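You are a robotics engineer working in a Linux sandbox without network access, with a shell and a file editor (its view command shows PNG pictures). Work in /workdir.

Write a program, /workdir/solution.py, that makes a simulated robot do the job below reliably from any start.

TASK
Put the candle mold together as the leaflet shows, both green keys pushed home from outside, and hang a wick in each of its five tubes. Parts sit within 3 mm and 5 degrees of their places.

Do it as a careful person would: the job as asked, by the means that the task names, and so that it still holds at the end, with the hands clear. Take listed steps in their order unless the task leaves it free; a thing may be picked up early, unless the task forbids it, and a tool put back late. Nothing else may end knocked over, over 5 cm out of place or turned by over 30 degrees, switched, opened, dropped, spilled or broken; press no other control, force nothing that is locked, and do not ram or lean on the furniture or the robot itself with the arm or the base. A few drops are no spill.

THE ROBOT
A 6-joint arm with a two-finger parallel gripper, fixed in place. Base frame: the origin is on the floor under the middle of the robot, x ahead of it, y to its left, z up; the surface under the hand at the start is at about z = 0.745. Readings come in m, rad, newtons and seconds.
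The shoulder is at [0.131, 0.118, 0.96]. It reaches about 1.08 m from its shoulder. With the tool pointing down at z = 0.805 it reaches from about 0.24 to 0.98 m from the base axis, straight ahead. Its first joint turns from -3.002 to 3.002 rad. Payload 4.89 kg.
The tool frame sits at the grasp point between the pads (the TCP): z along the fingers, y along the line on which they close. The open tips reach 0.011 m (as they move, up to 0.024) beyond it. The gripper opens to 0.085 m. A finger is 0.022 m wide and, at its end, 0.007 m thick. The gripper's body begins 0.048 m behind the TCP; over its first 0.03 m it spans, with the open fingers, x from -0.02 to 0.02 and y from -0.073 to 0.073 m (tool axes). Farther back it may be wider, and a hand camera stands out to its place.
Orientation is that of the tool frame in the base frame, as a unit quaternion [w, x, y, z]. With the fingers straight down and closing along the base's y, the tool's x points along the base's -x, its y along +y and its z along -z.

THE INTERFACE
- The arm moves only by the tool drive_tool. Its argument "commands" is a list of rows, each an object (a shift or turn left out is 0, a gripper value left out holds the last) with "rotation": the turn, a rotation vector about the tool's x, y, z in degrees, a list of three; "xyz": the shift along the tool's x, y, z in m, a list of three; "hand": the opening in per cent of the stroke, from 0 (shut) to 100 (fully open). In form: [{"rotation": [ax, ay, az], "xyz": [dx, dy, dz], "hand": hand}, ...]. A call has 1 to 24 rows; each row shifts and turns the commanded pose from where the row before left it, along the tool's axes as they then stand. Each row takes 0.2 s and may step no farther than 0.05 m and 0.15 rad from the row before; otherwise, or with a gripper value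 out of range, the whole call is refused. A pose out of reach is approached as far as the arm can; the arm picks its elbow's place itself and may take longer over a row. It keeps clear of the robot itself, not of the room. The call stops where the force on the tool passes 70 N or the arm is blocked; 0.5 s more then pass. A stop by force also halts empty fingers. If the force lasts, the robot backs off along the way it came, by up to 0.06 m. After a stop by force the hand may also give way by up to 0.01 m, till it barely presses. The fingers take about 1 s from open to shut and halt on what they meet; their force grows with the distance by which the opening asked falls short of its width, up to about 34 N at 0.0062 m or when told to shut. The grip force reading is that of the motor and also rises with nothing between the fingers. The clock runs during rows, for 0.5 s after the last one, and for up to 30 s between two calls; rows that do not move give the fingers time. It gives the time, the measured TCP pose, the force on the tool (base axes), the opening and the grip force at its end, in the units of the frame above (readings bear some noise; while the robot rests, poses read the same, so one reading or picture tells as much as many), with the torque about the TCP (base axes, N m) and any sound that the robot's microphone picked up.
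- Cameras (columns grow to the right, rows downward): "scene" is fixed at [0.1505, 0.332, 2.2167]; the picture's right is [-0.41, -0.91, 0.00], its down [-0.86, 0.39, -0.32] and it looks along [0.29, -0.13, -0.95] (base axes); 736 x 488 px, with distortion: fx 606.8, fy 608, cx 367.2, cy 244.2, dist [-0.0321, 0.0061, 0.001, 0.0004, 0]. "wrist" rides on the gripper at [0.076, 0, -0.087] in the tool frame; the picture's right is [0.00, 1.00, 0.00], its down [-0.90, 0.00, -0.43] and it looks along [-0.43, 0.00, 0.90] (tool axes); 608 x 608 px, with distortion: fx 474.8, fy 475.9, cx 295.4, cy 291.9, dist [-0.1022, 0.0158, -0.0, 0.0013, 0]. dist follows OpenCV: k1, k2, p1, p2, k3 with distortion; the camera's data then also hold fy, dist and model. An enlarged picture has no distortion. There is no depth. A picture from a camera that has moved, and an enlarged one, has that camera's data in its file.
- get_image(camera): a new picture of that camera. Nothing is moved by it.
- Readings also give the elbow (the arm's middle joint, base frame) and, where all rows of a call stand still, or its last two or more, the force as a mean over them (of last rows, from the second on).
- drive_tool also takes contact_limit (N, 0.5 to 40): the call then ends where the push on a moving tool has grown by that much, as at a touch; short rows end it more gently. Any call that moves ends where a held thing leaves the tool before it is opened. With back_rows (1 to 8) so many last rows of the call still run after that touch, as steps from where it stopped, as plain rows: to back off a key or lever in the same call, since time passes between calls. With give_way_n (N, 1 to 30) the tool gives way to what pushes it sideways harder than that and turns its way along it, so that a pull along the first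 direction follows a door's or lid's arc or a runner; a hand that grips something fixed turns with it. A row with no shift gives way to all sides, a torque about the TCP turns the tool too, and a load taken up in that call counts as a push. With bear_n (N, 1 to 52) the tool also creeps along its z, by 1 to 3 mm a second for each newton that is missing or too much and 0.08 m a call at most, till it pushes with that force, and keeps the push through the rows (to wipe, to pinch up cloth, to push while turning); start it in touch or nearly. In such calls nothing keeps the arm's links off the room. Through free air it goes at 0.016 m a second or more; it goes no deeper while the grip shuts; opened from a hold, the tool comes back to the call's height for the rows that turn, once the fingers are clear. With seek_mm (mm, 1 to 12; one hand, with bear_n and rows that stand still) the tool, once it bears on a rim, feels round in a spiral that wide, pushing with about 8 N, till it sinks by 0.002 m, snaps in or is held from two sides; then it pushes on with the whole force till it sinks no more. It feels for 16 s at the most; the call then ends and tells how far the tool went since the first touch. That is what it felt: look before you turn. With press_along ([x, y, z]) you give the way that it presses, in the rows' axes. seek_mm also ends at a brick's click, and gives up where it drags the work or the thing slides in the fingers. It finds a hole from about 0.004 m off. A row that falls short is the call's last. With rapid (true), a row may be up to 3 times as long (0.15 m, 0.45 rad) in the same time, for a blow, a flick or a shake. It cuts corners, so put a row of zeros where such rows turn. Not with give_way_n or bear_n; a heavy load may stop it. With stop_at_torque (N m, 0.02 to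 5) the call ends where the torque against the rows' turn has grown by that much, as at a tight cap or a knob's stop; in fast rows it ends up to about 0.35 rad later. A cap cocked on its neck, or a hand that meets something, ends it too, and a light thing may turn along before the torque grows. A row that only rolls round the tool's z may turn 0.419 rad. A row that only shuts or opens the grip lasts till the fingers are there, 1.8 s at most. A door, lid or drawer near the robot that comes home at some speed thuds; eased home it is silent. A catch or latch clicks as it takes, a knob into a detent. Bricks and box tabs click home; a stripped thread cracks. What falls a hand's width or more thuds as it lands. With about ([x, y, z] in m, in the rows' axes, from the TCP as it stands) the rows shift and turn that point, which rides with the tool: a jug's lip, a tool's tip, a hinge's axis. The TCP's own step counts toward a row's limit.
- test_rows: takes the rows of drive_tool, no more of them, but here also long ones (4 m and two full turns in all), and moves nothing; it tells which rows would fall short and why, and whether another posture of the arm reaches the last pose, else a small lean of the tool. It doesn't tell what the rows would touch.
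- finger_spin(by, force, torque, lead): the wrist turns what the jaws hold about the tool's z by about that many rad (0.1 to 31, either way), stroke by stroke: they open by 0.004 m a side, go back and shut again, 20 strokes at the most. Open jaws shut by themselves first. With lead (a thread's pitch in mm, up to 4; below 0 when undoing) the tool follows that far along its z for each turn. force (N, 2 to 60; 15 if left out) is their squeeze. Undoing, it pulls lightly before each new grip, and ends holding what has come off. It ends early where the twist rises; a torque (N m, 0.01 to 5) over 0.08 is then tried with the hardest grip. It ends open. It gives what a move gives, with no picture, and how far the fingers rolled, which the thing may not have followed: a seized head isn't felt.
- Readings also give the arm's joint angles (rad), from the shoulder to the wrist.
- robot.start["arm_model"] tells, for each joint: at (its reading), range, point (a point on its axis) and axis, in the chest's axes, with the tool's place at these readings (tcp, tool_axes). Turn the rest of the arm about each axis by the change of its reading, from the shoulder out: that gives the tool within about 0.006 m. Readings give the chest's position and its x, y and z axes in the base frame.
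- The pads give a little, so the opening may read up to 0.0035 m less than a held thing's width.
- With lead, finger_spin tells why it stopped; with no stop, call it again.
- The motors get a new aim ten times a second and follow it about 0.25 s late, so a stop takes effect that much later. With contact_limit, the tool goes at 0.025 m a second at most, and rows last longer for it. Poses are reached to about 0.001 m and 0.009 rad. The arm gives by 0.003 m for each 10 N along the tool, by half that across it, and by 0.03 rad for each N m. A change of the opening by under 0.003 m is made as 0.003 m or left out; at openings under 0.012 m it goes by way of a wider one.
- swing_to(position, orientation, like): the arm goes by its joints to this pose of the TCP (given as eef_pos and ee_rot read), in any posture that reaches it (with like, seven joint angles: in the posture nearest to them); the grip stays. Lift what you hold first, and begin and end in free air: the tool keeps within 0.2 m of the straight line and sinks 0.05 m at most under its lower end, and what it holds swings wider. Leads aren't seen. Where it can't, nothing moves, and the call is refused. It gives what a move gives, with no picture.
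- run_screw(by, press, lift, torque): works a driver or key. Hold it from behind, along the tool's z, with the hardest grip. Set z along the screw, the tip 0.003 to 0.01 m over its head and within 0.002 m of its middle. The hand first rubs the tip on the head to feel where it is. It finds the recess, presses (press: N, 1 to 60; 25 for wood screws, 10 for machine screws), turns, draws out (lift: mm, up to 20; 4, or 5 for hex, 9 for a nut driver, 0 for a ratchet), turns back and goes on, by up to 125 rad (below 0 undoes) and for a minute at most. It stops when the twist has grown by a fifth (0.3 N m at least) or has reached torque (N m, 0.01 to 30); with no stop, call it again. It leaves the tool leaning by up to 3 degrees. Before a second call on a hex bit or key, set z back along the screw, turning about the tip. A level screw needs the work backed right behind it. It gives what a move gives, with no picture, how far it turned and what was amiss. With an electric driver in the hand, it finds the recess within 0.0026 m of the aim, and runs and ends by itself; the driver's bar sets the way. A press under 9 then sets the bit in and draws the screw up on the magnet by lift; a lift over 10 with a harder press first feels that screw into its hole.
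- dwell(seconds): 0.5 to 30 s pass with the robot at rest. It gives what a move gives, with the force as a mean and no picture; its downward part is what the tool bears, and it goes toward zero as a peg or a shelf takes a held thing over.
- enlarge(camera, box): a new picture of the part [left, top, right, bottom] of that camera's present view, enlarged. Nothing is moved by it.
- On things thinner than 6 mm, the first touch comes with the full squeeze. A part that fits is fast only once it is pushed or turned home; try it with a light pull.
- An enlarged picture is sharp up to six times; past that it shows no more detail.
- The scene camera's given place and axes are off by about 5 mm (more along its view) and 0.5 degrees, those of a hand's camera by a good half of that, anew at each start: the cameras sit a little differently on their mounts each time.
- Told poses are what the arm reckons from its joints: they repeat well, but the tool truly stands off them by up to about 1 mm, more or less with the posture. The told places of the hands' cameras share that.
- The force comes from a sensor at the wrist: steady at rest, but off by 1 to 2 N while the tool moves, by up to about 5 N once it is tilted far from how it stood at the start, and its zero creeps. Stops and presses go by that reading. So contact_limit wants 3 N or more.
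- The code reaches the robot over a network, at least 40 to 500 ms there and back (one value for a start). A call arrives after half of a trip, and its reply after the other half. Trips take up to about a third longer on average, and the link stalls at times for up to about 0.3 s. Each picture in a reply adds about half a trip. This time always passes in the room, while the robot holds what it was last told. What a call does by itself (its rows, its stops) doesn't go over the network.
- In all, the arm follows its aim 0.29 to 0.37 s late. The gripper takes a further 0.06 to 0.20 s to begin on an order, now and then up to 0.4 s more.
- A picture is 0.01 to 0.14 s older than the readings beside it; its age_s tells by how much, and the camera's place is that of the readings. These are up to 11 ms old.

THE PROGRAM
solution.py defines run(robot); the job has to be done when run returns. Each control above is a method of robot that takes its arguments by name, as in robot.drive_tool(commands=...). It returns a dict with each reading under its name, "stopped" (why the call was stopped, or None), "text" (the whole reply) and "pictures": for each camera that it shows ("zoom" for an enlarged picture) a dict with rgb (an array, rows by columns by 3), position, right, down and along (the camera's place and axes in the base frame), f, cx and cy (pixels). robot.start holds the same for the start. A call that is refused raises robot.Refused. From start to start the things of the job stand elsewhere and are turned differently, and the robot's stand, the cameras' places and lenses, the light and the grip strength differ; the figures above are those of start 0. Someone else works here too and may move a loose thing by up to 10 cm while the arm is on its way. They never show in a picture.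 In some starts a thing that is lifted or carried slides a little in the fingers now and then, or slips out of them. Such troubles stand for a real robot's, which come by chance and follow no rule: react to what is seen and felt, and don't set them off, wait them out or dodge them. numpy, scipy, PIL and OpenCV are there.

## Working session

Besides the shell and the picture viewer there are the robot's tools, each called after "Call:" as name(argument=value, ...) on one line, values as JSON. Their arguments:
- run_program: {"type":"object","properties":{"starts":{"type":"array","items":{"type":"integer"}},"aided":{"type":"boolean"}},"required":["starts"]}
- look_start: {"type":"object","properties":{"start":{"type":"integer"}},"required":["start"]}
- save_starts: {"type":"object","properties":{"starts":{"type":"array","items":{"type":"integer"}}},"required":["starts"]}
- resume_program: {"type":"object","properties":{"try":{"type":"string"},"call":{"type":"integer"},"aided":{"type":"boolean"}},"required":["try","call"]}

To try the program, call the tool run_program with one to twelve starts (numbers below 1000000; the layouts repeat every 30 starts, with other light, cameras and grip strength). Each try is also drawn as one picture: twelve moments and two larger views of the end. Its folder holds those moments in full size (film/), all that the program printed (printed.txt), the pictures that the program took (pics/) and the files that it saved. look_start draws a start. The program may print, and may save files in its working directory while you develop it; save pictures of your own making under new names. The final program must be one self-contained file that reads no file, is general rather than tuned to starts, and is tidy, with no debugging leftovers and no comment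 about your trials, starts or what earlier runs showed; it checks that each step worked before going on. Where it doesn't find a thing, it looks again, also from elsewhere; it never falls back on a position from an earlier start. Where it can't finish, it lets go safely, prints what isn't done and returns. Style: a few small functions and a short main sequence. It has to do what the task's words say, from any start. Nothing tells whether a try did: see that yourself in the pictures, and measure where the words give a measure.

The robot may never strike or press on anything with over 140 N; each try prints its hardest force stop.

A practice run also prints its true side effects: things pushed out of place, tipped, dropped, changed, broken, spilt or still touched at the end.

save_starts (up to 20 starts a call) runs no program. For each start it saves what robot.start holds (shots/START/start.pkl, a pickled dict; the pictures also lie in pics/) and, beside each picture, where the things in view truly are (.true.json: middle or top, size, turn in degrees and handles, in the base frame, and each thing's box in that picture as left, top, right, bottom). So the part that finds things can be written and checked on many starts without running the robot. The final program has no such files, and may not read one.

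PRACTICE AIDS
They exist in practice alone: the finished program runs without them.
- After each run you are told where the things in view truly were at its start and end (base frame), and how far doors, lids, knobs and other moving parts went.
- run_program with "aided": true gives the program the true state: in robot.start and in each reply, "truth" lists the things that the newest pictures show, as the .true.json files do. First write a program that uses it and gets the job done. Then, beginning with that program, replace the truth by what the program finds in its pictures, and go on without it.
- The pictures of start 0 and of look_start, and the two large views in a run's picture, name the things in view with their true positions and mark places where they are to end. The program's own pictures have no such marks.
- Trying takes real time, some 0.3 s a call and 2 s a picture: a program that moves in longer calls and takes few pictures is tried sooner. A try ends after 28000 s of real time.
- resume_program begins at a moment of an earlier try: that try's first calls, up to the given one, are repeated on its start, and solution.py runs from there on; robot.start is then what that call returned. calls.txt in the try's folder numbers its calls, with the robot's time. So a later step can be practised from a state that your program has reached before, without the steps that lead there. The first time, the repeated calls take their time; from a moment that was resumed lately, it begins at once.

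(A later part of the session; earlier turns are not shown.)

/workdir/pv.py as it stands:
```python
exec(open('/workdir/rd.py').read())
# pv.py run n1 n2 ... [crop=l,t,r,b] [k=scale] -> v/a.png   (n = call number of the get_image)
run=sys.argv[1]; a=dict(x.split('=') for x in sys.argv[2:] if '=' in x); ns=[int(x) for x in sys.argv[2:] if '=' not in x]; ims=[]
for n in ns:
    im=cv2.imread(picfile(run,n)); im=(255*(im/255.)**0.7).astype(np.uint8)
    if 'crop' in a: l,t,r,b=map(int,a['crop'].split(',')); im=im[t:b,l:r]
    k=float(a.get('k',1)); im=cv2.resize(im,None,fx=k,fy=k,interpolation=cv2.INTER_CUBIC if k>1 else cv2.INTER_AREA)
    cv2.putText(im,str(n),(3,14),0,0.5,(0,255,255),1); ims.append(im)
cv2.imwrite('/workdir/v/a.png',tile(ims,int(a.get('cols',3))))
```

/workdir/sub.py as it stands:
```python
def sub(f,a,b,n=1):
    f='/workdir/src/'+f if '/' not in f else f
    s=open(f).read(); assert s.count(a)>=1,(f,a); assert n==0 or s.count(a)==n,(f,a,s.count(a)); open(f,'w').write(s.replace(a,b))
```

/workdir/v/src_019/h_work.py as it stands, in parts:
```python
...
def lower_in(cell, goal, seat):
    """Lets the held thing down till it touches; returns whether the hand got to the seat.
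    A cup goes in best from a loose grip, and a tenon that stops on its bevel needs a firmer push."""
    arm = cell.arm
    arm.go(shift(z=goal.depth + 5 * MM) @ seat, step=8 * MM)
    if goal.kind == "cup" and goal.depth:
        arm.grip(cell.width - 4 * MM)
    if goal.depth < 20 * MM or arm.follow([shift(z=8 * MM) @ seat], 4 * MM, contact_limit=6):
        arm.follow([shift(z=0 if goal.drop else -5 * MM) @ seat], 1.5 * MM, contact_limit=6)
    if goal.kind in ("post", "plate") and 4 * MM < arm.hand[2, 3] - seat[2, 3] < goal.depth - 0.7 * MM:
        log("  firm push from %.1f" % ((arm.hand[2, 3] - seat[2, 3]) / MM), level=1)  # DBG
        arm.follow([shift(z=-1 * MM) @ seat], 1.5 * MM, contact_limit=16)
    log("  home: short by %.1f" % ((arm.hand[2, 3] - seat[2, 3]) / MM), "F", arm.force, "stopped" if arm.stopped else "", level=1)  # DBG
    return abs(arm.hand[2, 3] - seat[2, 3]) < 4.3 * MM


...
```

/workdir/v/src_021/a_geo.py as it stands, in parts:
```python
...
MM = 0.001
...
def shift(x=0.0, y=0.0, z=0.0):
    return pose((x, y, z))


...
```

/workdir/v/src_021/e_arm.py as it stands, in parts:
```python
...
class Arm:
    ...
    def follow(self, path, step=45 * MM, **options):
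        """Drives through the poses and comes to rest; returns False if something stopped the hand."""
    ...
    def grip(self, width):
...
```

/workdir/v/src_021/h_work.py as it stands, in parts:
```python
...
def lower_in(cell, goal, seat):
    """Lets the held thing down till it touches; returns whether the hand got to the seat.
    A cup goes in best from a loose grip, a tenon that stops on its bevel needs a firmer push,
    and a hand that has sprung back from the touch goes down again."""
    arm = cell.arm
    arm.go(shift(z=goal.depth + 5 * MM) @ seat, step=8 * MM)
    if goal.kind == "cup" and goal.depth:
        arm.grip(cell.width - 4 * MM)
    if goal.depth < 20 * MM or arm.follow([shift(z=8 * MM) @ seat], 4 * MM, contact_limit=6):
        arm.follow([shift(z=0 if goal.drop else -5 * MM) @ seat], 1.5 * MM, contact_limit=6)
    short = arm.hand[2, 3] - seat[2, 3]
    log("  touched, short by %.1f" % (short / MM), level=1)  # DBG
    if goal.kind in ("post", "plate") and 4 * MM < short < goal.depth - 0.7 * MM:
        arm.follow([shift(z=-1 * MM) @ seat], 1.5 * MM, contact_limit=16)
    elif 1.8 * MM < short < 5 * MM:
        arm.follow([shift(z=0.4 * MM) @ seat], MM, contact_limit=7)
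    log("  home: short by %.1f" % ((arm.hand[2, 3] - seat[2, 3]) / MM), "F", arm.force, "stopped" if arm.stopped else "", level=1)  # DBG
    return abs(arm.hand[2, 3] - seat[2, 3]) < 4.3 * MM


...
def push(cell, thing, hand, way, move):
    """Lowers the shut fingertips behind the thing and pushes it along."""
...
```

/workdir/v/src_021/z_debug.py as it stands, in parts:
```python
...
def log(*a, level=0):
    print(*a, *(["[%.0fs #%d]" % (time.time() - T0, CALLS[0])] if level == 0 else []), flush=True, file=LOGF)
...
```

```bash
cd /workdir; grep -v 'anchor\|look #\|tactic\|drive\|  held\|  grip \|inspect' runs/021_start34/log.txt | cut -c1-170 | sed -n '/TROUBLE/,$p' | head -60
```

```text
TROUBLE the hand was stopped: stopped in row 8: the held thing left the tool; the commanded pose is now the measured one [1387s #460]
search [0.7 0.  0.8] {'wick': 1} [1387s #460]
search [0.6 0.4 0.8] {'wick': 1} [1426s #468]
search [ 0.6 -0.3  0.8] {'wick': 1} [1459s #476]
search [0.6 0.1 0.8] {'wick': 1} [1480s #484]
search [0.4 0.1 0.8] {'wick': 1} [1509s #492]
  found wick [653, -43, 838] tilt 90 slot None [1537s #501]
plan wick [755, -329, 820] tilt 0 slot None cost 0.09 tip [0.  0.  3.5] slant 0 way 1 [1537s #501]
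  track wick [ 0.3 -0.5  0. ] 0.9 deg, score 1.26
  track wick [-0.3 -0.2  0. ] 0.4 deg, score 1.30
  gripped 8.8 of 9.0, off 0.0 -0.3
  touched, short by 1.9
  home: short by 1.9 F [1.2 1.1 3.5] 
  track wick [0.5 0.6 0. ] 0.1 deg, score 1.29
  set down wick [644, 103, 829] tilt 0 slot None [-36.3  -0.7 102. ] 0.1 deg [1591s #522]
plan wick [739, -282, 820] tilt 0 slot None cost 0.12 tip [0.  0.  3.5] slant 0 way 1 [1591s #522]
  track wick [ 0.3 -0.3  0. ] 1.5 deg, score 1.22
  track wick [-0.3 -0.1  0. ] 0.3 deg, score 1.30
  gripped 8.8 of 9.0, off -0.6 0.2
  touched, short by 3.1
  home: short by 3.2 F [3.3 0.2 6.7] 
  track wick [0.3 1.6 0. ] 0.0 deg, score 1.29
  set down wick [609, 115, 829] tilt 0 slot None [  0.2  -1.6 102. ] 0.0 deg [1637s #542]
plan wick [723, -234, 820] tilt 0 slot None cost 0.10 tip [0.  0.  3.5] slant 0 way 1 [1637s #542]
  track wick [ 0.2 -0.2  0. ] 0.1 deg, score 1.21
  track wick [0.2 0.1 0. ] 0.0 deg, score 1.30
  gripped 8.8 of 9.0, off 0.4 -0.1
  touched, short by 1.5
  home: short by 1.5 F [1.8 1.3 1.3] stopped
  track wick [-0.   0.1  0. ] 0.1 deg, score 1.29
  set down wick [575, 124, 829] tilt 0 slot None [ 36.1  -0.1 102. ] 0.1 deg [1677s #561]
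plan wick [653, -43, 838] tilt 90 slot None cost 1.54 tip [ 4.2  0.  12.2] slant 135 way 1 [1688s #561]
  track wick [ 0.2 -2.   0. ] 0.0 deg, score 0.15
TROUBLE a wick is not where it was [1698s #564]
search [ 0.7 -0.   0.8] {'wick': 1} [1698s #564]
search [0.6 0.4 0.8] {'wick': 1} [1723s #572]
search [ 0.6 -0.3  0.8] {'wick': 1} [1741s #580]
search [0.6 0.1 0.8] {'wick': 1} [1759s #588]
search [0.4 0.1 0.8] {'wick': 1} [1794s #596]
  found wick [695, 63, 783] tilt 105 slot None [1824s #605]
push wick [695, 63, 783] tilt 105 slot None [ 20.7 -77.3   0. ] slant 60 [1843s #605]
  track wick [1.9 0.4 0. ] 2.0 deg, score 0.67
TROUBLE a wick is not where it was [1862s #608]
search [0.7 0.1 0.8] {'wick': 1} [1862s #608]
search [0.6 0.4 0.8] {'wick': 1} [1891s #616]
search [ 0.6 -0.3  0.8] {'wick': 1} [1915s #624]
search [0.6 0.1 0.8] {'wick': 1} [1934s #632]
search [0.4 0.1 0.8] {'wick': 1} [1966s #640]
search [0.3 0.3 0.8] {'wick': 1} [1997s #649]
search [ 0.4 -0.1  0.8] {'wick': 1} [2019s #658]
  found wick [661, 65, 805] tilt 113 slot None [2043s #667]
plan wick [661, 65, 805] tilt 113 slot None cost 2.24 tip [0.  3.9 5.8] slant 60 way 3 [2055s #667]
  track wick [-1.7 -0.5  0. ] 1.1 deg, score 0.56
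TROUBLE a wick is not where it was [2071s #670]
search [0.7 0.1 0.8] {'wick': 1} [2072s #671]
search [0.6 0.4 0.8] {'wick': 1} [2102s #679]
search [ 0.6 -0.3  0.8] {'wick': 1} [2129s #687]
search [0.6 0.1 0.8] {'wick': 1} [2149s #695]
search [0.4 0.1 0.8] {'wick': 1} [2178s #703]
search [0.3 0.3 0.8] {'wick': 1} [2212s #712]
```

```bash
cd /workdir; python3 pv.py 021_start30 535 538 544 546 548 552 cols=3; cp v/a.png v/b.png; grep 'look #' runs/021_start34/log.txt | tr -d ' \n' | sed 's/look#/ /g' | tr ' ' '\n' | awk '$1>452 && $1<502' | tr '\n' ' '; python3 pv.py 021_start34 462 464 466 468 486 490 cols=3
```

```text
453 455 459 462 464 466 468 470 472 474 476 478 480 482 484 486 488 490 492 494 496 499 501 
```

View /workdir/v/b.png

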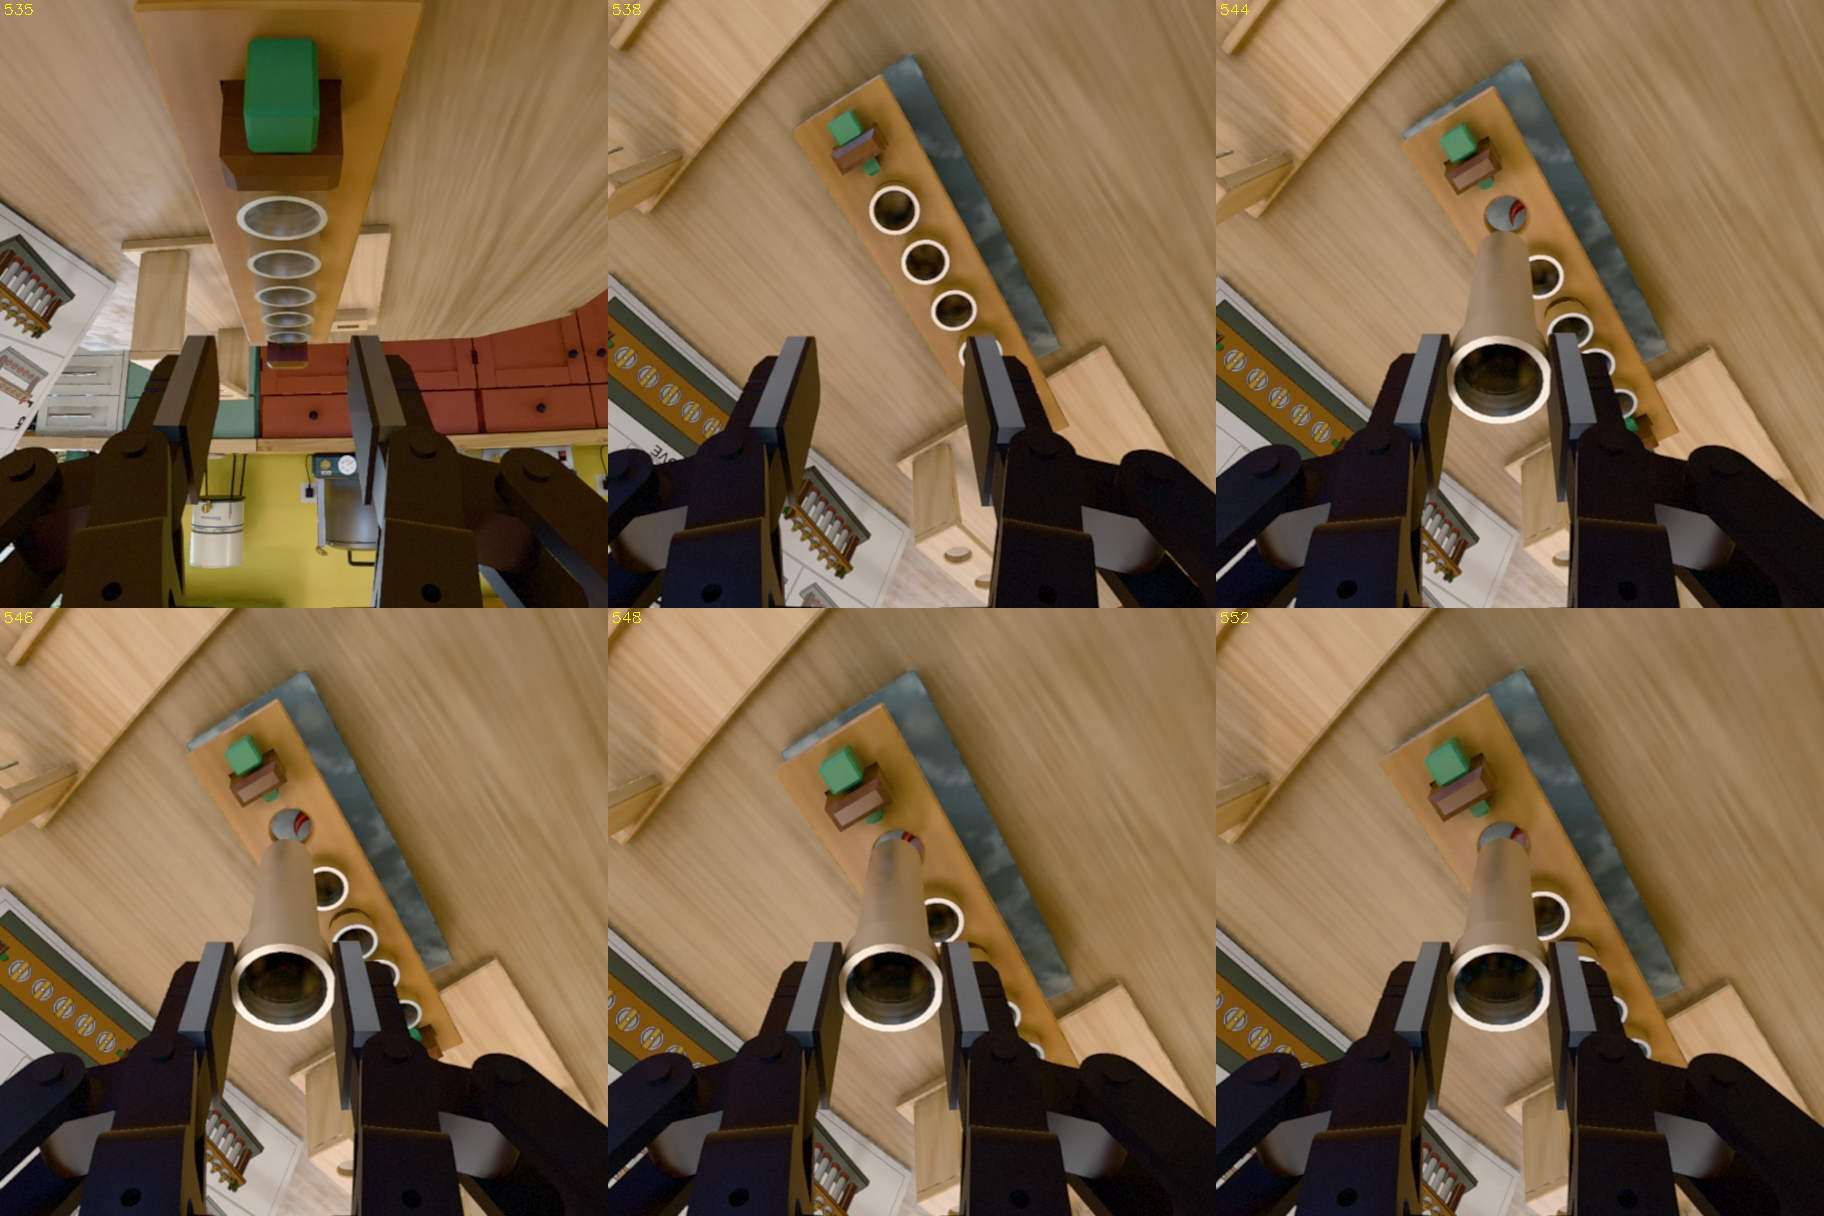

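View /workdir/v/a.png

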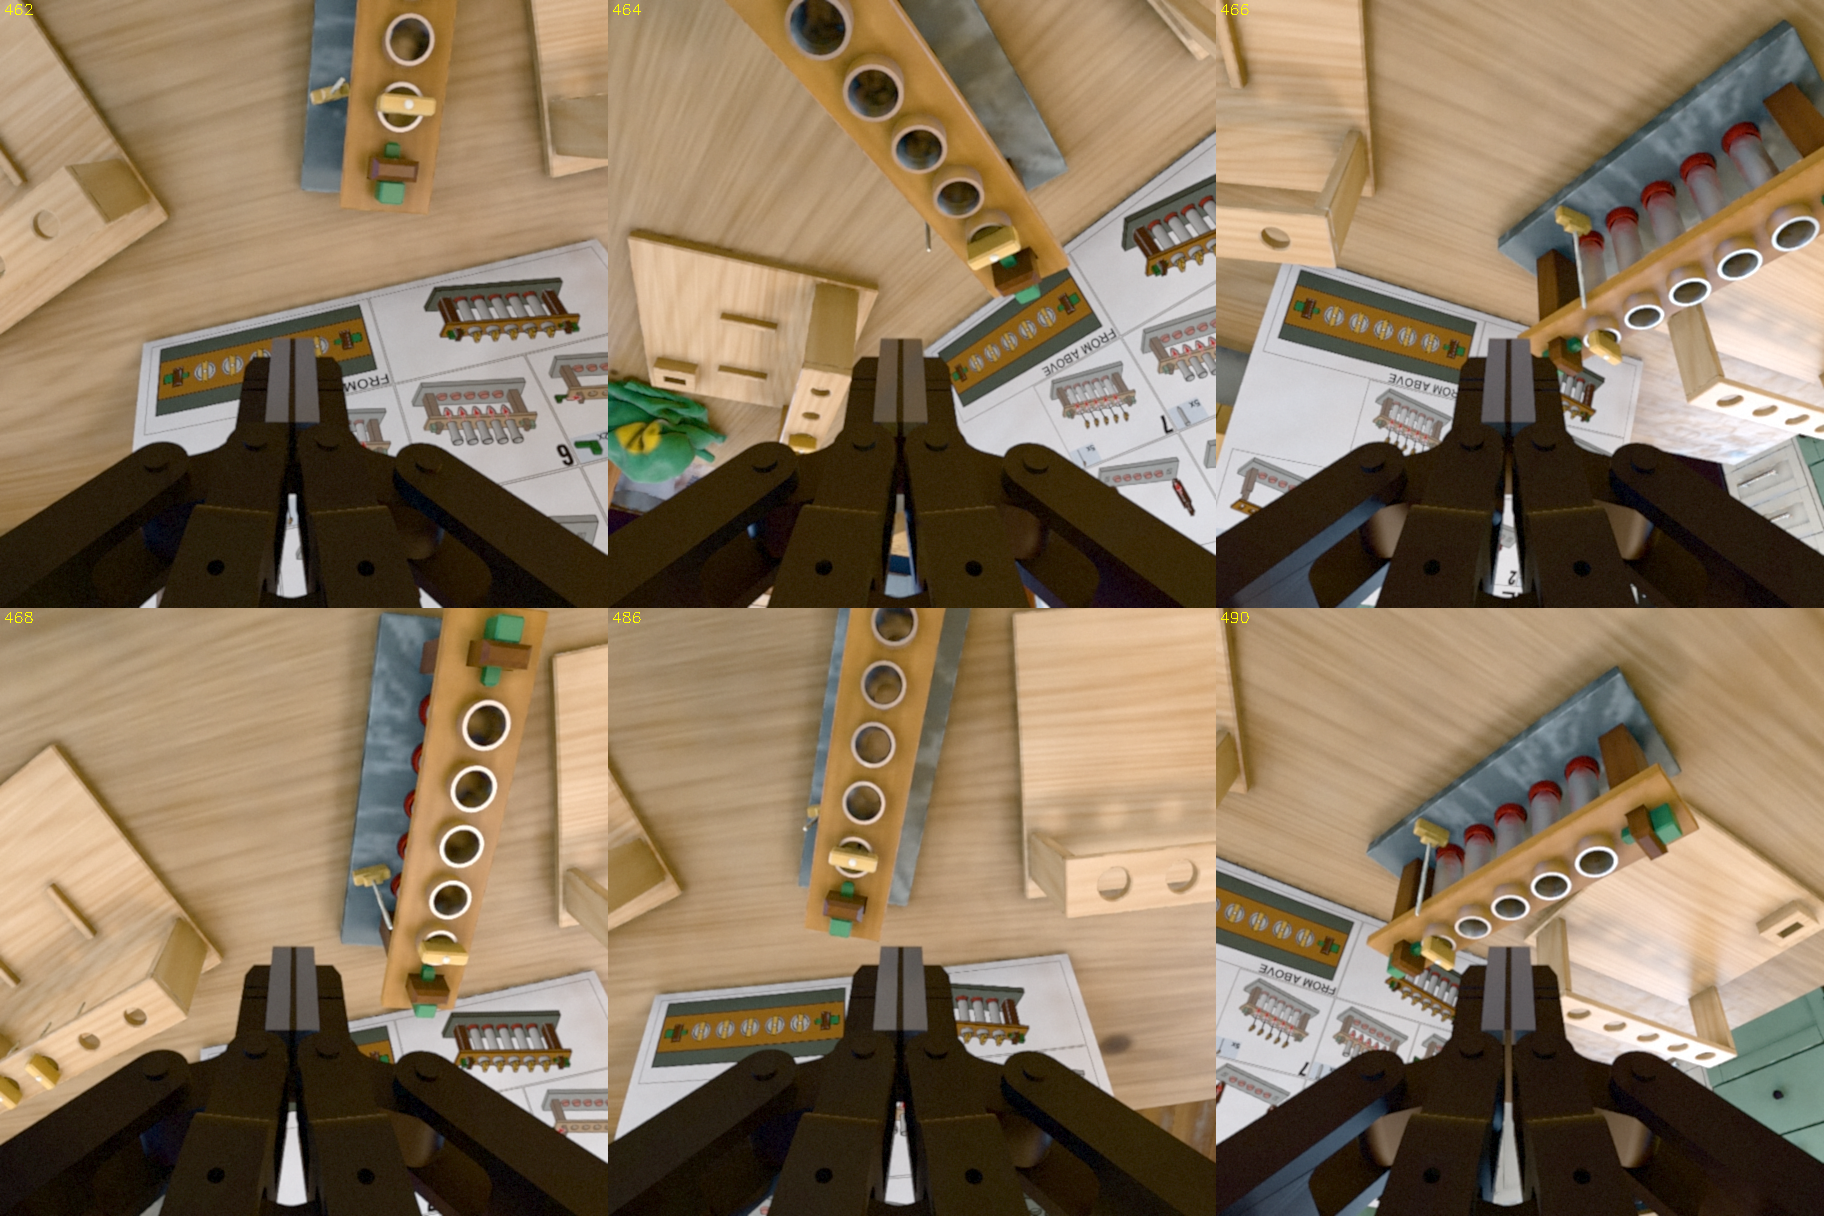

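```bash
cd /workdir; python3 - <<'E'
import glob,re
for f in sorted(glob.glob('runs/01[6-9]*/log.txt')+glob.glob('runs/02*/log.txt')):
    L=open(f).read().split('\n')
    for i,l in enumerate(L):
        if 'TROUBLE' in l and ('left the tool' in l or 'no longer' in l):
            plan=[x for x in L[:i] if x.startswith('plan')][-1]
            k=plan.split()[1]
            j=max(n for n in range(i) if L[n].startswith('plan'))
            phase=sum('  held' in x for x in L[j:i])
            found=[x.strip()[6:].split(' slot')[0] for x in L[i:] if 'found '+k in x][:1]
            nxt=next((n for n in range(i+1,len(L)) if L[n].startswith('plan') or L[n].startswith('push')),len(L))
            print(f.split('/')[1],k,'phase',phase,re.findall(r'row \d+',l),found,'searches',sum(x.startswith('search') for x in L[i:nxt]))
E
for s in 30 31 32 33 34 35 36 37 38 39 40 41; do echo -n "$s: "; grep 'touched\|home: short\|set down' runs/021_start$s/log.txt | grep -B2 'set down cup.*slot' | grep -v 'set down\|--' | awk '{printf "%s%s", $4, (NR%2?"/":" ")}'; echo; done;  for s in 30 31 32 33 34 35 36 37 38 39 40 41; do echo -n "$s: "; grep 'touched\|home: short\|set down' runs/021_start$s/log.txt | grep -B2 'set down wick.*slot' | grep -v 'set down\|--' | awk '{printf "%s%s", $4, (NR%2?"/":" ")}'; echo; done
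```

```text
016_start14 cup phase 2 ['row 7'] ['cup [636, 102, 763] tilt 0'] searches 1
016_start14 cup phase 1 [] ['cup [573, 393, 766] tilt 0'] searches 1
016_start14 cup phase 0 ['row 8'] ['cup [542, 393, 753] tilt 180'] searches 1
016_start15 cup phase 2 ['row 10'] ['cup [565, 104, 763] tilt 0'] searches 1
016_start15 cup phase 0 ['row 14'] ['cup [492, 324, 754] tilt 0'] searches 1
016_start17 wick phase 0 ['row 9'] ['wick [721, -226, 820] tilt 0'] searches 1
016_start23 post phase 0 ['row 13'] ['post [532, -38, 756] tilt 90'] searches 1
016_start23 tube phase 0 ['row 5'] ['tube [672, 263, 810] tilt 0'] searches 1
016_start24 cup phase 0 ['row 4'] ['cup [580, 360, 765] tilt 0'] searches 1
016_start26 key phase 1 ['row 12'] ['key [499, -452, 752] tilt 90'] searches 1
016_start26 key phase 1 ['row 16'] ['key [814, -219, 752] tilt 84'] searches 1
016_start29 post phase 0 ['row 5'] ['post [703, 472, 819] tilt 0'] searches 2
017_start16 cup phase 0 ['row 9'] ['cup [499, 371, 757] tilt 90'] searches 1
017_start3 tube phase 0 ['row 5'] ['tube [537, 373, 810] tilt 0'] searches 1
017_start3 tube phase 0 ['row 5'] ['tube [721, 365, 814] tilt 0'] searches 1
017_start4 key phase 1 ['row 4'] ['key [662, -293, 765] tilt 90'] searches 1
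017_start8 post phase 1 ['row 16'] ['post [353, 421, 763] tilt 90'] searches 1
017_start8 cup phase 0 ['row 18'] ['cup [99, 659, 758] tilt 90'] searches 1
018_start10 key phase 1 ['row 7'] ['key [747, 5, 752] tilt 90'] searches 9
018_start13 cup phase 2 ['row 7'] ['cup [579, -179, 766] tilt 21'] searches 1
018_start13 tube phase 0 ['row 6'] ['tube [603, 158, 810] tilt 0'] searches 1
018_start13 key phase 0 ['row 14'] ['key [337, -330, 751] tilt 150'] searches 4
018_start25 post phase 0 ['row 7'] ['post [561, -289, 824] tilt 0'] searches 1
018_start25 wick phase 0 ['row 7'] ['wick [723, -275, 819] tilt 0'] searches 1
018_start27 post phase 0 ['row 5'] ['post [226, 706, 819] tilt 0'] searches 1
018_start27 post phase 0 ['row 7'] ['post [234, 698, 819] tilt 0'] searches 1
018_start8 cup phase 0 ['row 6'] ['cup [346, 641, 765] tilt 0'] searches 1
019_start10 key phase 1 ['row 12'] ['key [456, -276, 752] tilt 90'] searches 1
019_start10 tube phase 0 ['row 12'] ['tube [624, 372, 810] tilt 0'] searches 1
021_start34 wick phase 1 ['row 8'] ['wick [653, -43, 838] tilt 90'] searches 5
021_start35 cup phase 3 [] ['cup [491, 647, 763] tilt 0'] searches 1
021_start37 cup phase 3 [] ['cup [713, 46, 764] tilt 0'] searches 1
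021_start37 wick phase 0 ['row 8'] ['wick [717, -213, 821] tilt 0'] searches 1
021_start40 plate phase 0 ['row 8'] ['plate [690, -162, 771] tilt 0'] searches 1
30: 4.7/2.2 3.7/2.6 4.9/3.6 -0.1/-0.1 3.3/2.9 
31: -1.6/-1.6 4.2/3.8 0.3/0.3 4.2/4.1 -0.5/-0.5 
32: 0.4/0.4 1.0/1.0 0.0/0.0 0.1/0.1 0.2/0.2 
33: -4.2/-4.2 -0.5/-0.5 -1.5/-1.5 -1.2/-1.2 -0.5/-0.5 -2.3/-2.3 
34: -0.4/-0.4 -0.4/-0.4 0.1/0.1 -0.4/-0.4 0.2/0.2 0.3/0.3 
35: 4.6/4.2 4.1/2.7 2.8/1.7 3.8/3.5 
36: 4.5/4.1 3.8/2.9 2.9/2.8 4.2/3.5 
37: -0.5/-0.5 0.2/0.2 0.1/0.1 0.2/0.2 
38: -0.1/-0.1 4.4/1.2 -0.1/-0.1 0.3/0.3 0.5/0.5 0.0/0.0 
39: 0.5/0.5 0.2/0.2 3.1/2.0 0.3/0.3 0.6/0.6 
40: -0.3/-0.3 0.1/0.1 -1.2/-1.2 0.3/0.3 -0.8/-0.8 
41: 4.5/2.4 4.0/3.5 4.5/4.1 2.3/2.2 0.1/0.1 
30: 
31: 0.8/0.8 0.5/0.5 0.2/0.2 1.1/1.1 1.1/1.1 
32: 1.3/1.3 1.5/1.5 0.7/0.7 1.0/1.0 0.1/0.1 
33: 1.1/1.1 2.5/2.5 0.9/0.9 1.1/1.1 1.5/1.5 
34: 3.5/3.5 1.9/1.9 3.1/3.2 1.5/1.5 
35: 1.2/1.2 1.1/1.1 1.1/1.1 0.8/0.8 1.1/1.1 
36: 1.7/1.7 1.0/1.0 1.1/1.1 1.7/1.7 1.9/1.7 
37: -0.2/-0.2 2.5/2.5 -0.0/-0.0 2.0/1.9 3.2/3.3 
38: 2.0/1.7 1.1/1.1 0.8/0.8 1.3/1.3 0.7/0.7 
39: 0.8/0.8 -0.7/-0.7 0.9/0.9 0.7/0.7 0.6/0.6 
40: 1.1/1.1 1.5/1.5 2.2/2.3 1.2/1.2 3.1/3.1 
41: 0.7/0.7 2.9/2.8 1.7/1.7 1.2/1.2 1.5/1.5 
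```

```bash
cd /workdir; python3 - <<'E'
import glob,re
R=[]
for f in sorted(glob.glob('runs/018*/log.txt')+glob.glob('runs/021*/log.txt')):
    L=open(f).read().split('\n')
    for i,l in enumerate(L):
        if 'grip 21.0 ->' in l:
            s=[x for x in L[i:i+5] if 'short by' in x]
            if s: R.append((float(l.split()[3]),float(re.findall(r'short by (-?[\d.]+)',s[0])[0])))
import numpy as np
R=np.array(R)
for lo,hi in ((0,19.5),(19.5,20.3),(20.3,21),(21,21.7),(21.7,22.4),(22.4,23),(23,30)):
    m=(R[:,0]>=lo)&(R[:,0]<hi); print(lo,hi,m.sum(),np.round(np.sort(R[m,1]),0).astype(int).tolist())
E
```

```text
0 19.5 0 []
19.5 20.3 49 [-2, -1, -1, -1, -1, 0, 0, 0, 0, 0, 0, 0, 0, 0, 0, 0, 0, 0, 0, 0, 0, 0, 0, 0, 0, 0, 0, 0, 0, 0, 0, 0, 0, 0, 0, 0, 0, 0, 0, 0, 0, 0, 0, 0, 1, 1, 1, 4, 5]
20.3 21 45 [-6, -6, -5, -5, -5, -5, -5, -4, -4, -4, -4, -2, 0, 0, 0, 0, 0, 0, 0, 0, 0, 0, 0, 0, 0, 1, 2, 3, 3, 4, 4, 4, 4, 4, 4, 4, 4, 4, 4, 4, 4, 5, 5, 5, 6]
21 21.7 35 [-6, -6, -5, -5, -5, -3, -3, -2, -2, -2, -2, 3, 3, 3, 3, 3, 3, 4, 4, 4, 4, 4, 4, 4, 4, 4, 4, 4, 5, 5, 5, 5, 5, 5, 5]
21.7 22.4 18 [-2, 0, 1, 1, 3, 3, 4, 4, 4, 4, 4, 4, 4, 4, 4, 4, 5, 5]
22.4 23 2 [3, 4]
23 30 0 []
```

```bash
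cd /workdir; grep -n "grip(\|SQUEEZE =" v/src_017/h_work.py v/src_017/f_plan.py | head; python3 - <<'E'
import glob,re,collections
for pat in ('016','017','018','021'):
  D=collections.defaultdict(list)
  for f in sorted(glob.glob('runs/%s*/log.txt'%pat)):
    L=open(f).read().split('\n'); kind=None; g=None
    for i,l in enumerate(L):
        if l.startswith('plan'): kind=l.split()[1]
        if 'gripped' in l: g=float(l.split()[1])
        if kind=='cup' and ('home: short' in l if pat!='021' else 'touched' in l):
            lo=[x for x in L[i-3:i] if 'grip 21' in x]
            D[f.split('/')[1][9:]].append('%.1f%s:%.0f'%(g,'>'+lo[0].split()[3] if lo else '',float(re.findall(r'short by (-?[\d.]+)',l)[0])))
  if pat in('017','021'):
    for k,v in D.items(): print(pat,k,' '.join(v))
E
```

```text
v/src_017/h_work.py:17:        arm.grip(plan.opening)
v/src_017/h_work.py:20:    arm.grip(plan.opening)
v/src_017/h_work.py:30:    reading = arm.grip(width - SQUEEZE)
v/src_017/h_work.py:107:    arm.grip(cell.width + RELEASE)
v/src_017/h_work.py:127:    arm.grip(0)
v/src_017/h_work.py:152:    arm.grip(cell.width + SLACK)
v/src_017/f_plan.py:23:SQUEEZE = 10 * MM
017 0 18.2:0 17.9:7 17.9:2 17.9:0 18.2:1 17.9:1
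017 1 18.1:1 18.1:1 18.4:1 18.4:1 18.1:4
017 16 18.7:-0 18.7:-0 18.5:1 18.7:0 18.7:1 18.5:0
017 18 19.2:0 18.9:0 18.3:1 18.9:-0
017 2 18.6:1 19.4:1 19.4:8 19.4:7 19.4:8 19.4:9 19.4:8 19.4:2 19.8:1 19.4:0
017 22 18.5:0 18.5:0 17.9:0 18.7:0 18.5:0 18.5:-0
017 26 19.2:-0 19.6:0 19.2:6 19.2:2 19.6:3 19.2:1 19.2:0
017 3 19.6:0 19.2:1 19.2:-0 19.2:2 19.2:0 18.4:2 18.8:-0
017 4 19.5:5 19.5:1 19.1:0 19.5:0 19.5:0 19.5:-0 19.1:0
017 5 18.3:0 18.3:1 18.0:4 18.3:-0 18.0:4
017 7 18.2:6 18.2:5 18.2:6 18.2:0 18.2:0 18.6:5 18.6:-0 18.2:3 18.6:-0
017 8 18.5:-1 18.0:-0 18.5:4 18.5:-0 18.5:-2 18.5:-0 18.5:8 18.5:1
021 30 20.5>21.1:5 20.0>20.9:6 20.0>20.5:4 20.0>21.6:5 20.0:-0 20.0>20.9:3
021 31 19.5>21.9:4 19.5>21.9:-2 19.2>21.9:4 20.1>19.5:0 20.1>21.3:4 19.5>21.9:-0
021 32 20.0>20.0:0 20.5>20.0:1 20.0>20.0:0 20.0>20.0:0 20.0>20.0:0
021 33 20.1>20.7:5 20.1>20.7:-4 20.1>20.1:-0 20.4>20.4:-2 20.4>20.1:-1 20.1:-0 19.5>21.3:4 19.5>21.3:-2
021 34 20.4>20.8:4 20.4>20.8:-0 20.4>20.4:-0 20.8>20.8:0 20.0>20.0:-0 20.4:0 20.4>20.0:0
021 35 19.2>21.6:5 19.2>21.6:4 19.6>22.0:3 19.2>21.1:4 19.2>22.0:4
021 36 20.0>20.4:4 20.0>21.2:5 19.6>21.2:4 20.0>20.4:3 19.6>21.2:4
021 37 19.6>22.4:3 20.1>20.1:-0 20.1>20.1:0 20.1>20.1:0 20.1>20.1:0
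021 38 20.9>20.9:-0 20.4>20.4:4 20.4>21.1:-5 20.4>21.1:-5 20.4>21.1:-6 20.4>21.1:-5 20.4>21.1:-6 20.4>20.4:4 20.9>20.9:-0 20.9>20.9:0 20.4:0 20.4>20.4:0
021 39 20.0>20.0:0 19.6>19.6:0 19.2>22.0:3 20.0>19.6:0 19.6>19.6:1
021 40 19.6>19.6:5 19.6>19.6:-0 19.9>19.9:0 19.9>19.9:-1 19.9>19.6:0 19.6>19.6:-1
021 41 19.2>22.0:4 19.2>22.0:4 19.2>22.0:5 19.6>22.0:4 19.6:2 19.6>19.6:0
```

```bash
cd /workdir; cat rd.py pv.py; python3 - <<'E'
from sub import sub
sub('h_work.py','''    if goal.kind == "cup" and goal.depth:
        arm.grip(cell.width - 4 * MM)
''','')
sub('h_work.py','''    short = arm.hand[2, 3] - seat[2, 3]
    log("  touched, short by %.1f" % (short / MM), level=1)  # DBG
    if goal.kind in ("post", "plate") and 4 * MM < short < goal.depth - 0.7 * MM:
        arm.follow([shift(z=-1 * MM) @ seat], 1.5 * MM, contact_limit=16)
    elif 1.8 * MM < short < 5 * MM:
        arm.follow([shift(z=0.4 * MM) @ seat], MM, contact_limit=7)
''','''    if goal.kind in ("post", "plate") and 4 * MM < arm.hand[2, 3] - seat[2, 3] < goal.depth - 0.7 * MM:
        log("  firm push from %.1f" % ((arm.hand[2, 3] - seat[2, 3]) / MM), level=1)  # DBG
        arm.follow([shift(z=-1 * MM) @ seat], 1.5 * MM, contact_limit=16)
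''')
sub('h_work.py','''    A cup goes in best from a loose grip, a tenon that stops on its bevel needs a firmer push,
    and a hand that has sprung back from the touch goes down again."""''','''    A tenon that stops on its bevel needs a firmer push."""''')
E
grep -v 'anchor\|look #\|tactic\|drive\|  grip \|inspect' runs/021_start41/log.txt | cut -c1-150 | grep -B22 'TROUBLE' | head -70
```

```text
# helpers for looking into a run offline
import glob,json,os,sys
for f in sorted(glob.glob('/workdir/src/[a-z]_*.py')): exec(open(f).read())
np.set_printoptions(precision=2,suppress=True,linewidth=200)
def load(f): return pickle.load(open(f,'rb'))
def rundir(r): return '/workdir/v' if r=='v' else (glob.glob(f'/workdir/runs/{r}') or glob.glob(f'/workdir/runs/{r}*'))[0]
def state(r,name='survey'):
    D=load(f'{rundir(r)}/{name}.pkl'); W=[]
    for k,T,c,slot in D['things']:
        t=Thing(k,frame(T[:3,3],T[:3,2],T[:3,0]),Shape([c*1000],spacing=8) if c is not None else None); t.slot=slot; W.append(t)
    D['W']=W; return D
def rview(r,n,D,width=None):
    f=picfile(r,n)[:-4]; P=json.load(open(f+'.json')); P['rgb']=cv2.imread(f+'.png')[:,:,::-1]
    v=View(P,D['mount'],D['wood']); v.hand=v.told@inv(LENS)
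    if width: v.blinds=[(hand_at(width,True).grown(1.5*MM),v.hand)]
    return v
def draw(view,items,k=1,crop=None,gamma=0.7):
    im=(255*(view.rgb[:,:,::-1]/255.)**gamma).astype(np.uint8); im=cv2.resize(im,None,fx=k,fy=k,interpolation=cv2.INTER_CUBIC)
    for j,(shape,T) in enumerate(items):
        idx=visible_edges(view,shape,T)
        for u in view.project(apply(T,shape.points[idx])):
            u=(u+0.5)*k-0.5; cv2.circle(im,(int(u[0]*16),int(u[1]*16)),12,[(255,255,0),(0,255,0),(255,0,255),(255,0,0)][j%4],-1,cv2.LINE_AA,4)
    if crop: l,t,r,b=(int(x*k) for x in crop); im=im[t:b,l:r]
    return im
def show(T): return '%s rpy %s'%(np.round(T[:3,3]*1000,1),np.round(Rotation.from_matrix(T[:3,:3]).as_euler('xyz',degrees=True),1))
def tile(ims,cols):
    H=max(i.shape[0] for i in ims);W=max(i.shape[1] for i in ims)
    out=[cv2.copyMakeBorder(i,0,H-i.shape[0],0,W-i.shape[1],0) for i in ims]
    while len(out)>cols and len(out)%cols: out.append(out[0]*0)
    return np.vstack([np.hstack(out[i:i+cols]) for i in range(0,len(out),cols)])

def picfile(r,n):
    d=rundir(r); calls=[int(l.split()[0]) for l in open(d+'/calls.txt') if 'get_image' in l]
    fs=sorted(glob.glob(d+'/pics/*wrist.png'),key=lambda f:int(os.path.basename(f).split('_')[0]))
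    m=dict(zip(calls[::-1],fs[::-1])); return m[n] if n in m else m[n-1]
exec(open('/workdir/rd.py').read())
# pv.py run n1 n2 ... [crop=l,t,r,b] [k=scale] -> v/a.png   (n = call number of the get_image)
run=sys.argv[1]; a=dict(x.split('=') for x in sys.argv[2:] if '=' in x); ns=[int(x) for x in sys.argv[2:] if '=' not in x]; ims=[]
for n in ns:
    im=cv2.imread(picfile(run,n)); im=(255*(im/255.)**0.7).astype(np.uint8)
    if 'crop' in a: l,t,r,b=map(int,a['crop'].split(',')); im=im[t:b,l:r]
    k=float(a.get('k',1)); im=cv2.resize(im,None,fx=k,fy=k,interpolation=cv2.INTER_CUBIC if k>1 else cv2.INTER_AREA)
    cv2.putText(im,str(n),(3,14),0,0.5,(0,255,255),1); ims.append(im)
cv2.imwrite('/workdir/v/a.png',tile(ims,int(a.get('cols',3))))
  set down cup [649, -183, 763] tilt 0 slot None [-71.8   0.6  -8. ] 0.0 deg [249s #60]
plan cup [568, -5, 765] tilt 0 slot None cost 0.06 tip [ 0.   0.  10.3] slant 0 way 1 [251s #61]
  track cup [ 0.1 -0.5  0. ] 0.0 deg, score 1.40
  track cup [ 0.3 -0.3  0. ] 0.0 deg, score 1.41
  gripped 19.2 of 25.0, off -0.1 0.4
  held cup [ 0.1 -0.6  0.1] [ 0.  -0.2 -0. ] score 1.35
  held cup [ 0.  -0.6  0.1] [ 0.  -0.3  0. ] score 1.34
  held cup [ 0.1 -0.6  0.1] [-0.  -0.2 -0. ] score 1.33
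  touched, short by 4.0
  home: short by 3.5 F [ 0.3 -0.1  0.6] stopped
  track cup [-0.3  0.3  0. ] 0.0 deg, score 1.37
  set down cup [614, -175, 763] tilt 0 slot None [-35.6  -0.3  -8. ] 0.0 deg [290s #81]
plan cup [579, 107, 765] tilt 0 slot None cost 0.06 tip [ 0.   0.  10.3] slant 0 way 1 [294s #82]
  track cup [ 0.4 -0.4  0. ] 0.0 deg, score 1.40
  track cup [-0.  -0.5  0. ] 0.0 deg, score 1.41
  gripped 19.2 of 25.0, off 1.1 -0.3
  held cup [ 0.1 -0.6  0.1] [ 0.  -0.1  0. ] score 1.34
  held cup [ 0.1 -0.6  0.1] [-0.  -0.1  0. ] score 1.24
  held cup [ 0.1 -0.6  0.1] [ 0.  -0.1 -0. ] score 1.34
  touched, short by 5.2
  home: short by 5.2 F [-0.6  0.3  1.8] stopped
  held cup [-5.7 -0.9 -4. ] [ 0.  -1.2 -0. ] score 0.99
TROUBLE the cup cannot be set down as it sits in the fingers [334s #100]
--
  track post [ 1.5 -0.2  0. ] 0.2 deg, score 1.11
  gripped 14.0 of 12.0, off 0.5 -0.2
  held post [-0.7 -0.4 -0.5] [ 0. -0.  0.] score 1.09
  held post [-0.5 -0.3 -0.4] [-0.  0.  0.] score 1.06
  held post [ 0.7 -0.4  2. ] [ 0.  -0.9  0. ] score 1.17
  touched, short by 16.9
  home: short by 16.9 F [1.  0.9 0.8] stopped
  held post [-2.2 -0.  -1.5] [-0.  -0.1 -0. ] score 1.18
  touched, short by 19.4
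  home: short by 19.4 F [1.9 0.3 0.4] stopped
  held post [-0.1 -0.3  0. ] [ 0.  -0.1  0. ] score 1.22
  touched, short by 19.7
  home: short by 19.7 F [1.4 0.4 1. ] stopped
  held post [-0.6 -0.2  0.1] [ 0.  -0.6  0. ] score 1.23
  touched, short by 19.6
  home: short by 19.6 F [2.  0.8 0.5] stopped
  held post [-0.4 -0.3 -0. ] [ 0.  -0.3 -0. ] score 1.19
  touched, short by 19.7
  home: short by 19.7 F [2.  0.2 0.8] stopped
  held post [-0.9 -0.6  0.1] [-0.  -0.8 -0. ] score 1.29
  touched, short by 19.7
  home: short by 19.7 F [2.1 0.8 1.2] stopped
TROUBLE the post does not go in [947s #328]
```

```bash
cd /workdir; grep -v 'tactic' runs/021_start41/log.txt | cut -c1-150 | grep -B62 -A40 'TROUBLE the post' | grep -v 'drive\|anchor' | sed -n '1,8p;28,70p'; grep -B75 'TROUBLE the post' runs/021_start41/log.txt | grep -v 'drive\|anchor' | head -12 | cut -c1-150; grep -n 'post' runs/021_start41/log.txt | grep 'found\|plan\|set down' | cut -c1-150
```

```text
    look #298
  track post [ 1.5 -0.2  0. ] 0.2 deg, score 1.11
    grip 4.5 -> 14.0 F [ 0.2 -0.7 -0.5] 
  gripped 14.0 of 12.0, off 0.5 -0.2
    look #302
  held post [-0.7 -0.4 -0.5] [ 0. -0.  0.] score 1.09
    look #304
  held post [-0.5 -0.3 -0.4] [-0.  0.  0.] score 1.06
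  home: short by 19.7 F [2.  0.2 0.8] stopped
    look #326
  held post [-0.9 -0.6  0.1] [-0.  -0.8 -0. ] score 1.29
  touched, short by 19.7
  home: short by 19.7 F [2.1 0.8 1.2] stopped
TROUBLE the post does not go in [947s #328]
    look #330
  held post [ 0.5 -0.5  1.4] [ 0.  -0.1  0. ] score 1.20
    look #332
  held post [-0.7 -0.5  0. ] [-0.  -0.6 -0. ] score 1.04
    look #334
  held post [-0.2 -0.4  0.4] [-0.  -0.7 -0. ] score 1.24
  touched, short by 18.1
  home: short by 18.1 F [0.8 0.4 2.6] stopped
    look #338
  held post [ 0.  -0.   0.4] [-0.  -0.4 -0. ] score 1.20
  touched, short by 18.2
  home: short by 18.2 F [ 1.7 -1.8  2.7] stopped
    look #342
  held post [-0.8 -0.  -0.9] [0.  0.3 0. ] score 1.14
  touched, short by 19.7
  home: short by 19.7 F [ 0.7 -0.4  3.2] stopped
    look #346
  held post [-0. -0. -0.] [-0. -0. -0.] score 1.10
  touched, short by 18.4
  home: short by 18.4 F [ 0.4 -0.7  2.7] stopped
    look #350
  held post [-0.1 -0.1 -1.6] [ 0.   0.9 -0. ] score 1.13
  touched, short by 19.4
    look #291
  track post [-0.3 -0.1  0. ] 0.0 deg, score 1.12
  set down post [415, -636, 763] tilt 90 slot None [ 23.1 480.7   0. ] 0.0 deg [842s #291]
  tactic 1 2 0.5 False [844s #292]
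  tactic 1 2 1.6 False [844s #292]
plan post [415, -636, 763] tilt 90 slot None cost 0.88 tip [ 0.  -7.8 91.2] slant 45 way 1 [844s #292]
    grip 24.0 -> 24.0 F [ 0.3  2.5 -0.3] 
    look #296
  track post [0.9 1.7 0. ] 0.2 deg, score 1.04
    look #298
  track post [ 1.5 -0.2  0. ] 0.2 deg, score 1.11
    grip 4.5 -> 14.0 F [ 0.2 -0.7 -0.5] 
52:  found post [653, 212, 768] tilt 90 slot None [104s #40]
60:  found post [574, -579, 803] tilt 180 slot None [152s #40]
338:plan post [653, 212, 768] tilt 90 slot None cost 1.11 tip [-5.8  0.  41.6] slant 105 way 2 [610s #208]
369:  set down post [423, -644, 756] tilt 90 slot None [ 72.5 447.1  -7. ] 0.2 deg [677s #229]
373:plan post [423, -644, 756] tilt 90 slot None cost 1.11 tip [ 3.7  0.  62.4] slant 60 way 1 [681s #230]
448:  set down post [686, -189, 813] tilt 0 slot None [-108.1    0.     0. ] 1.2 deg [770s #272]
456:plan post [574, -579, 803] tilt 180 slot None cost 1.06 tip [ 0.   7.8 61.8] slant 135 way 1 [789s #273]
483:  set down post [415, -636, 763] tilt 90 slot None [ 23.1 480.7   0. ] 0.0 deg [842s #291]
487:plan post [415, -636, 763] tilt 90 slot None cost 0.88 tip [ 0.  -7.8 91.2] slant 45 way 1 [844s #292]
620:  found post [419, -627, 807] tilt 180 slot None [1065s #371]
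627:plan post [419, -627, 807] tilt 180 slot None cost 0.91 tip [ 0.   7.8 75.8] slant 135 way 1 [1074s #371]
656:  set down post [393, 225, 763] tilt 90 slot None [ 209.6 -334.8    0. ] 0.1 deg [1120s #390]
660:plan post [393, 225, 763] tilt 90 slot None cost 0.88 tip [ 0.  -7.8 91.2] slant 45 way 1 [1122s #391]
694:  set down post [473, -149, 813] tilt 0 slot None [107.7   0.6   0. ] 0.3 deg [1180s #412]
```

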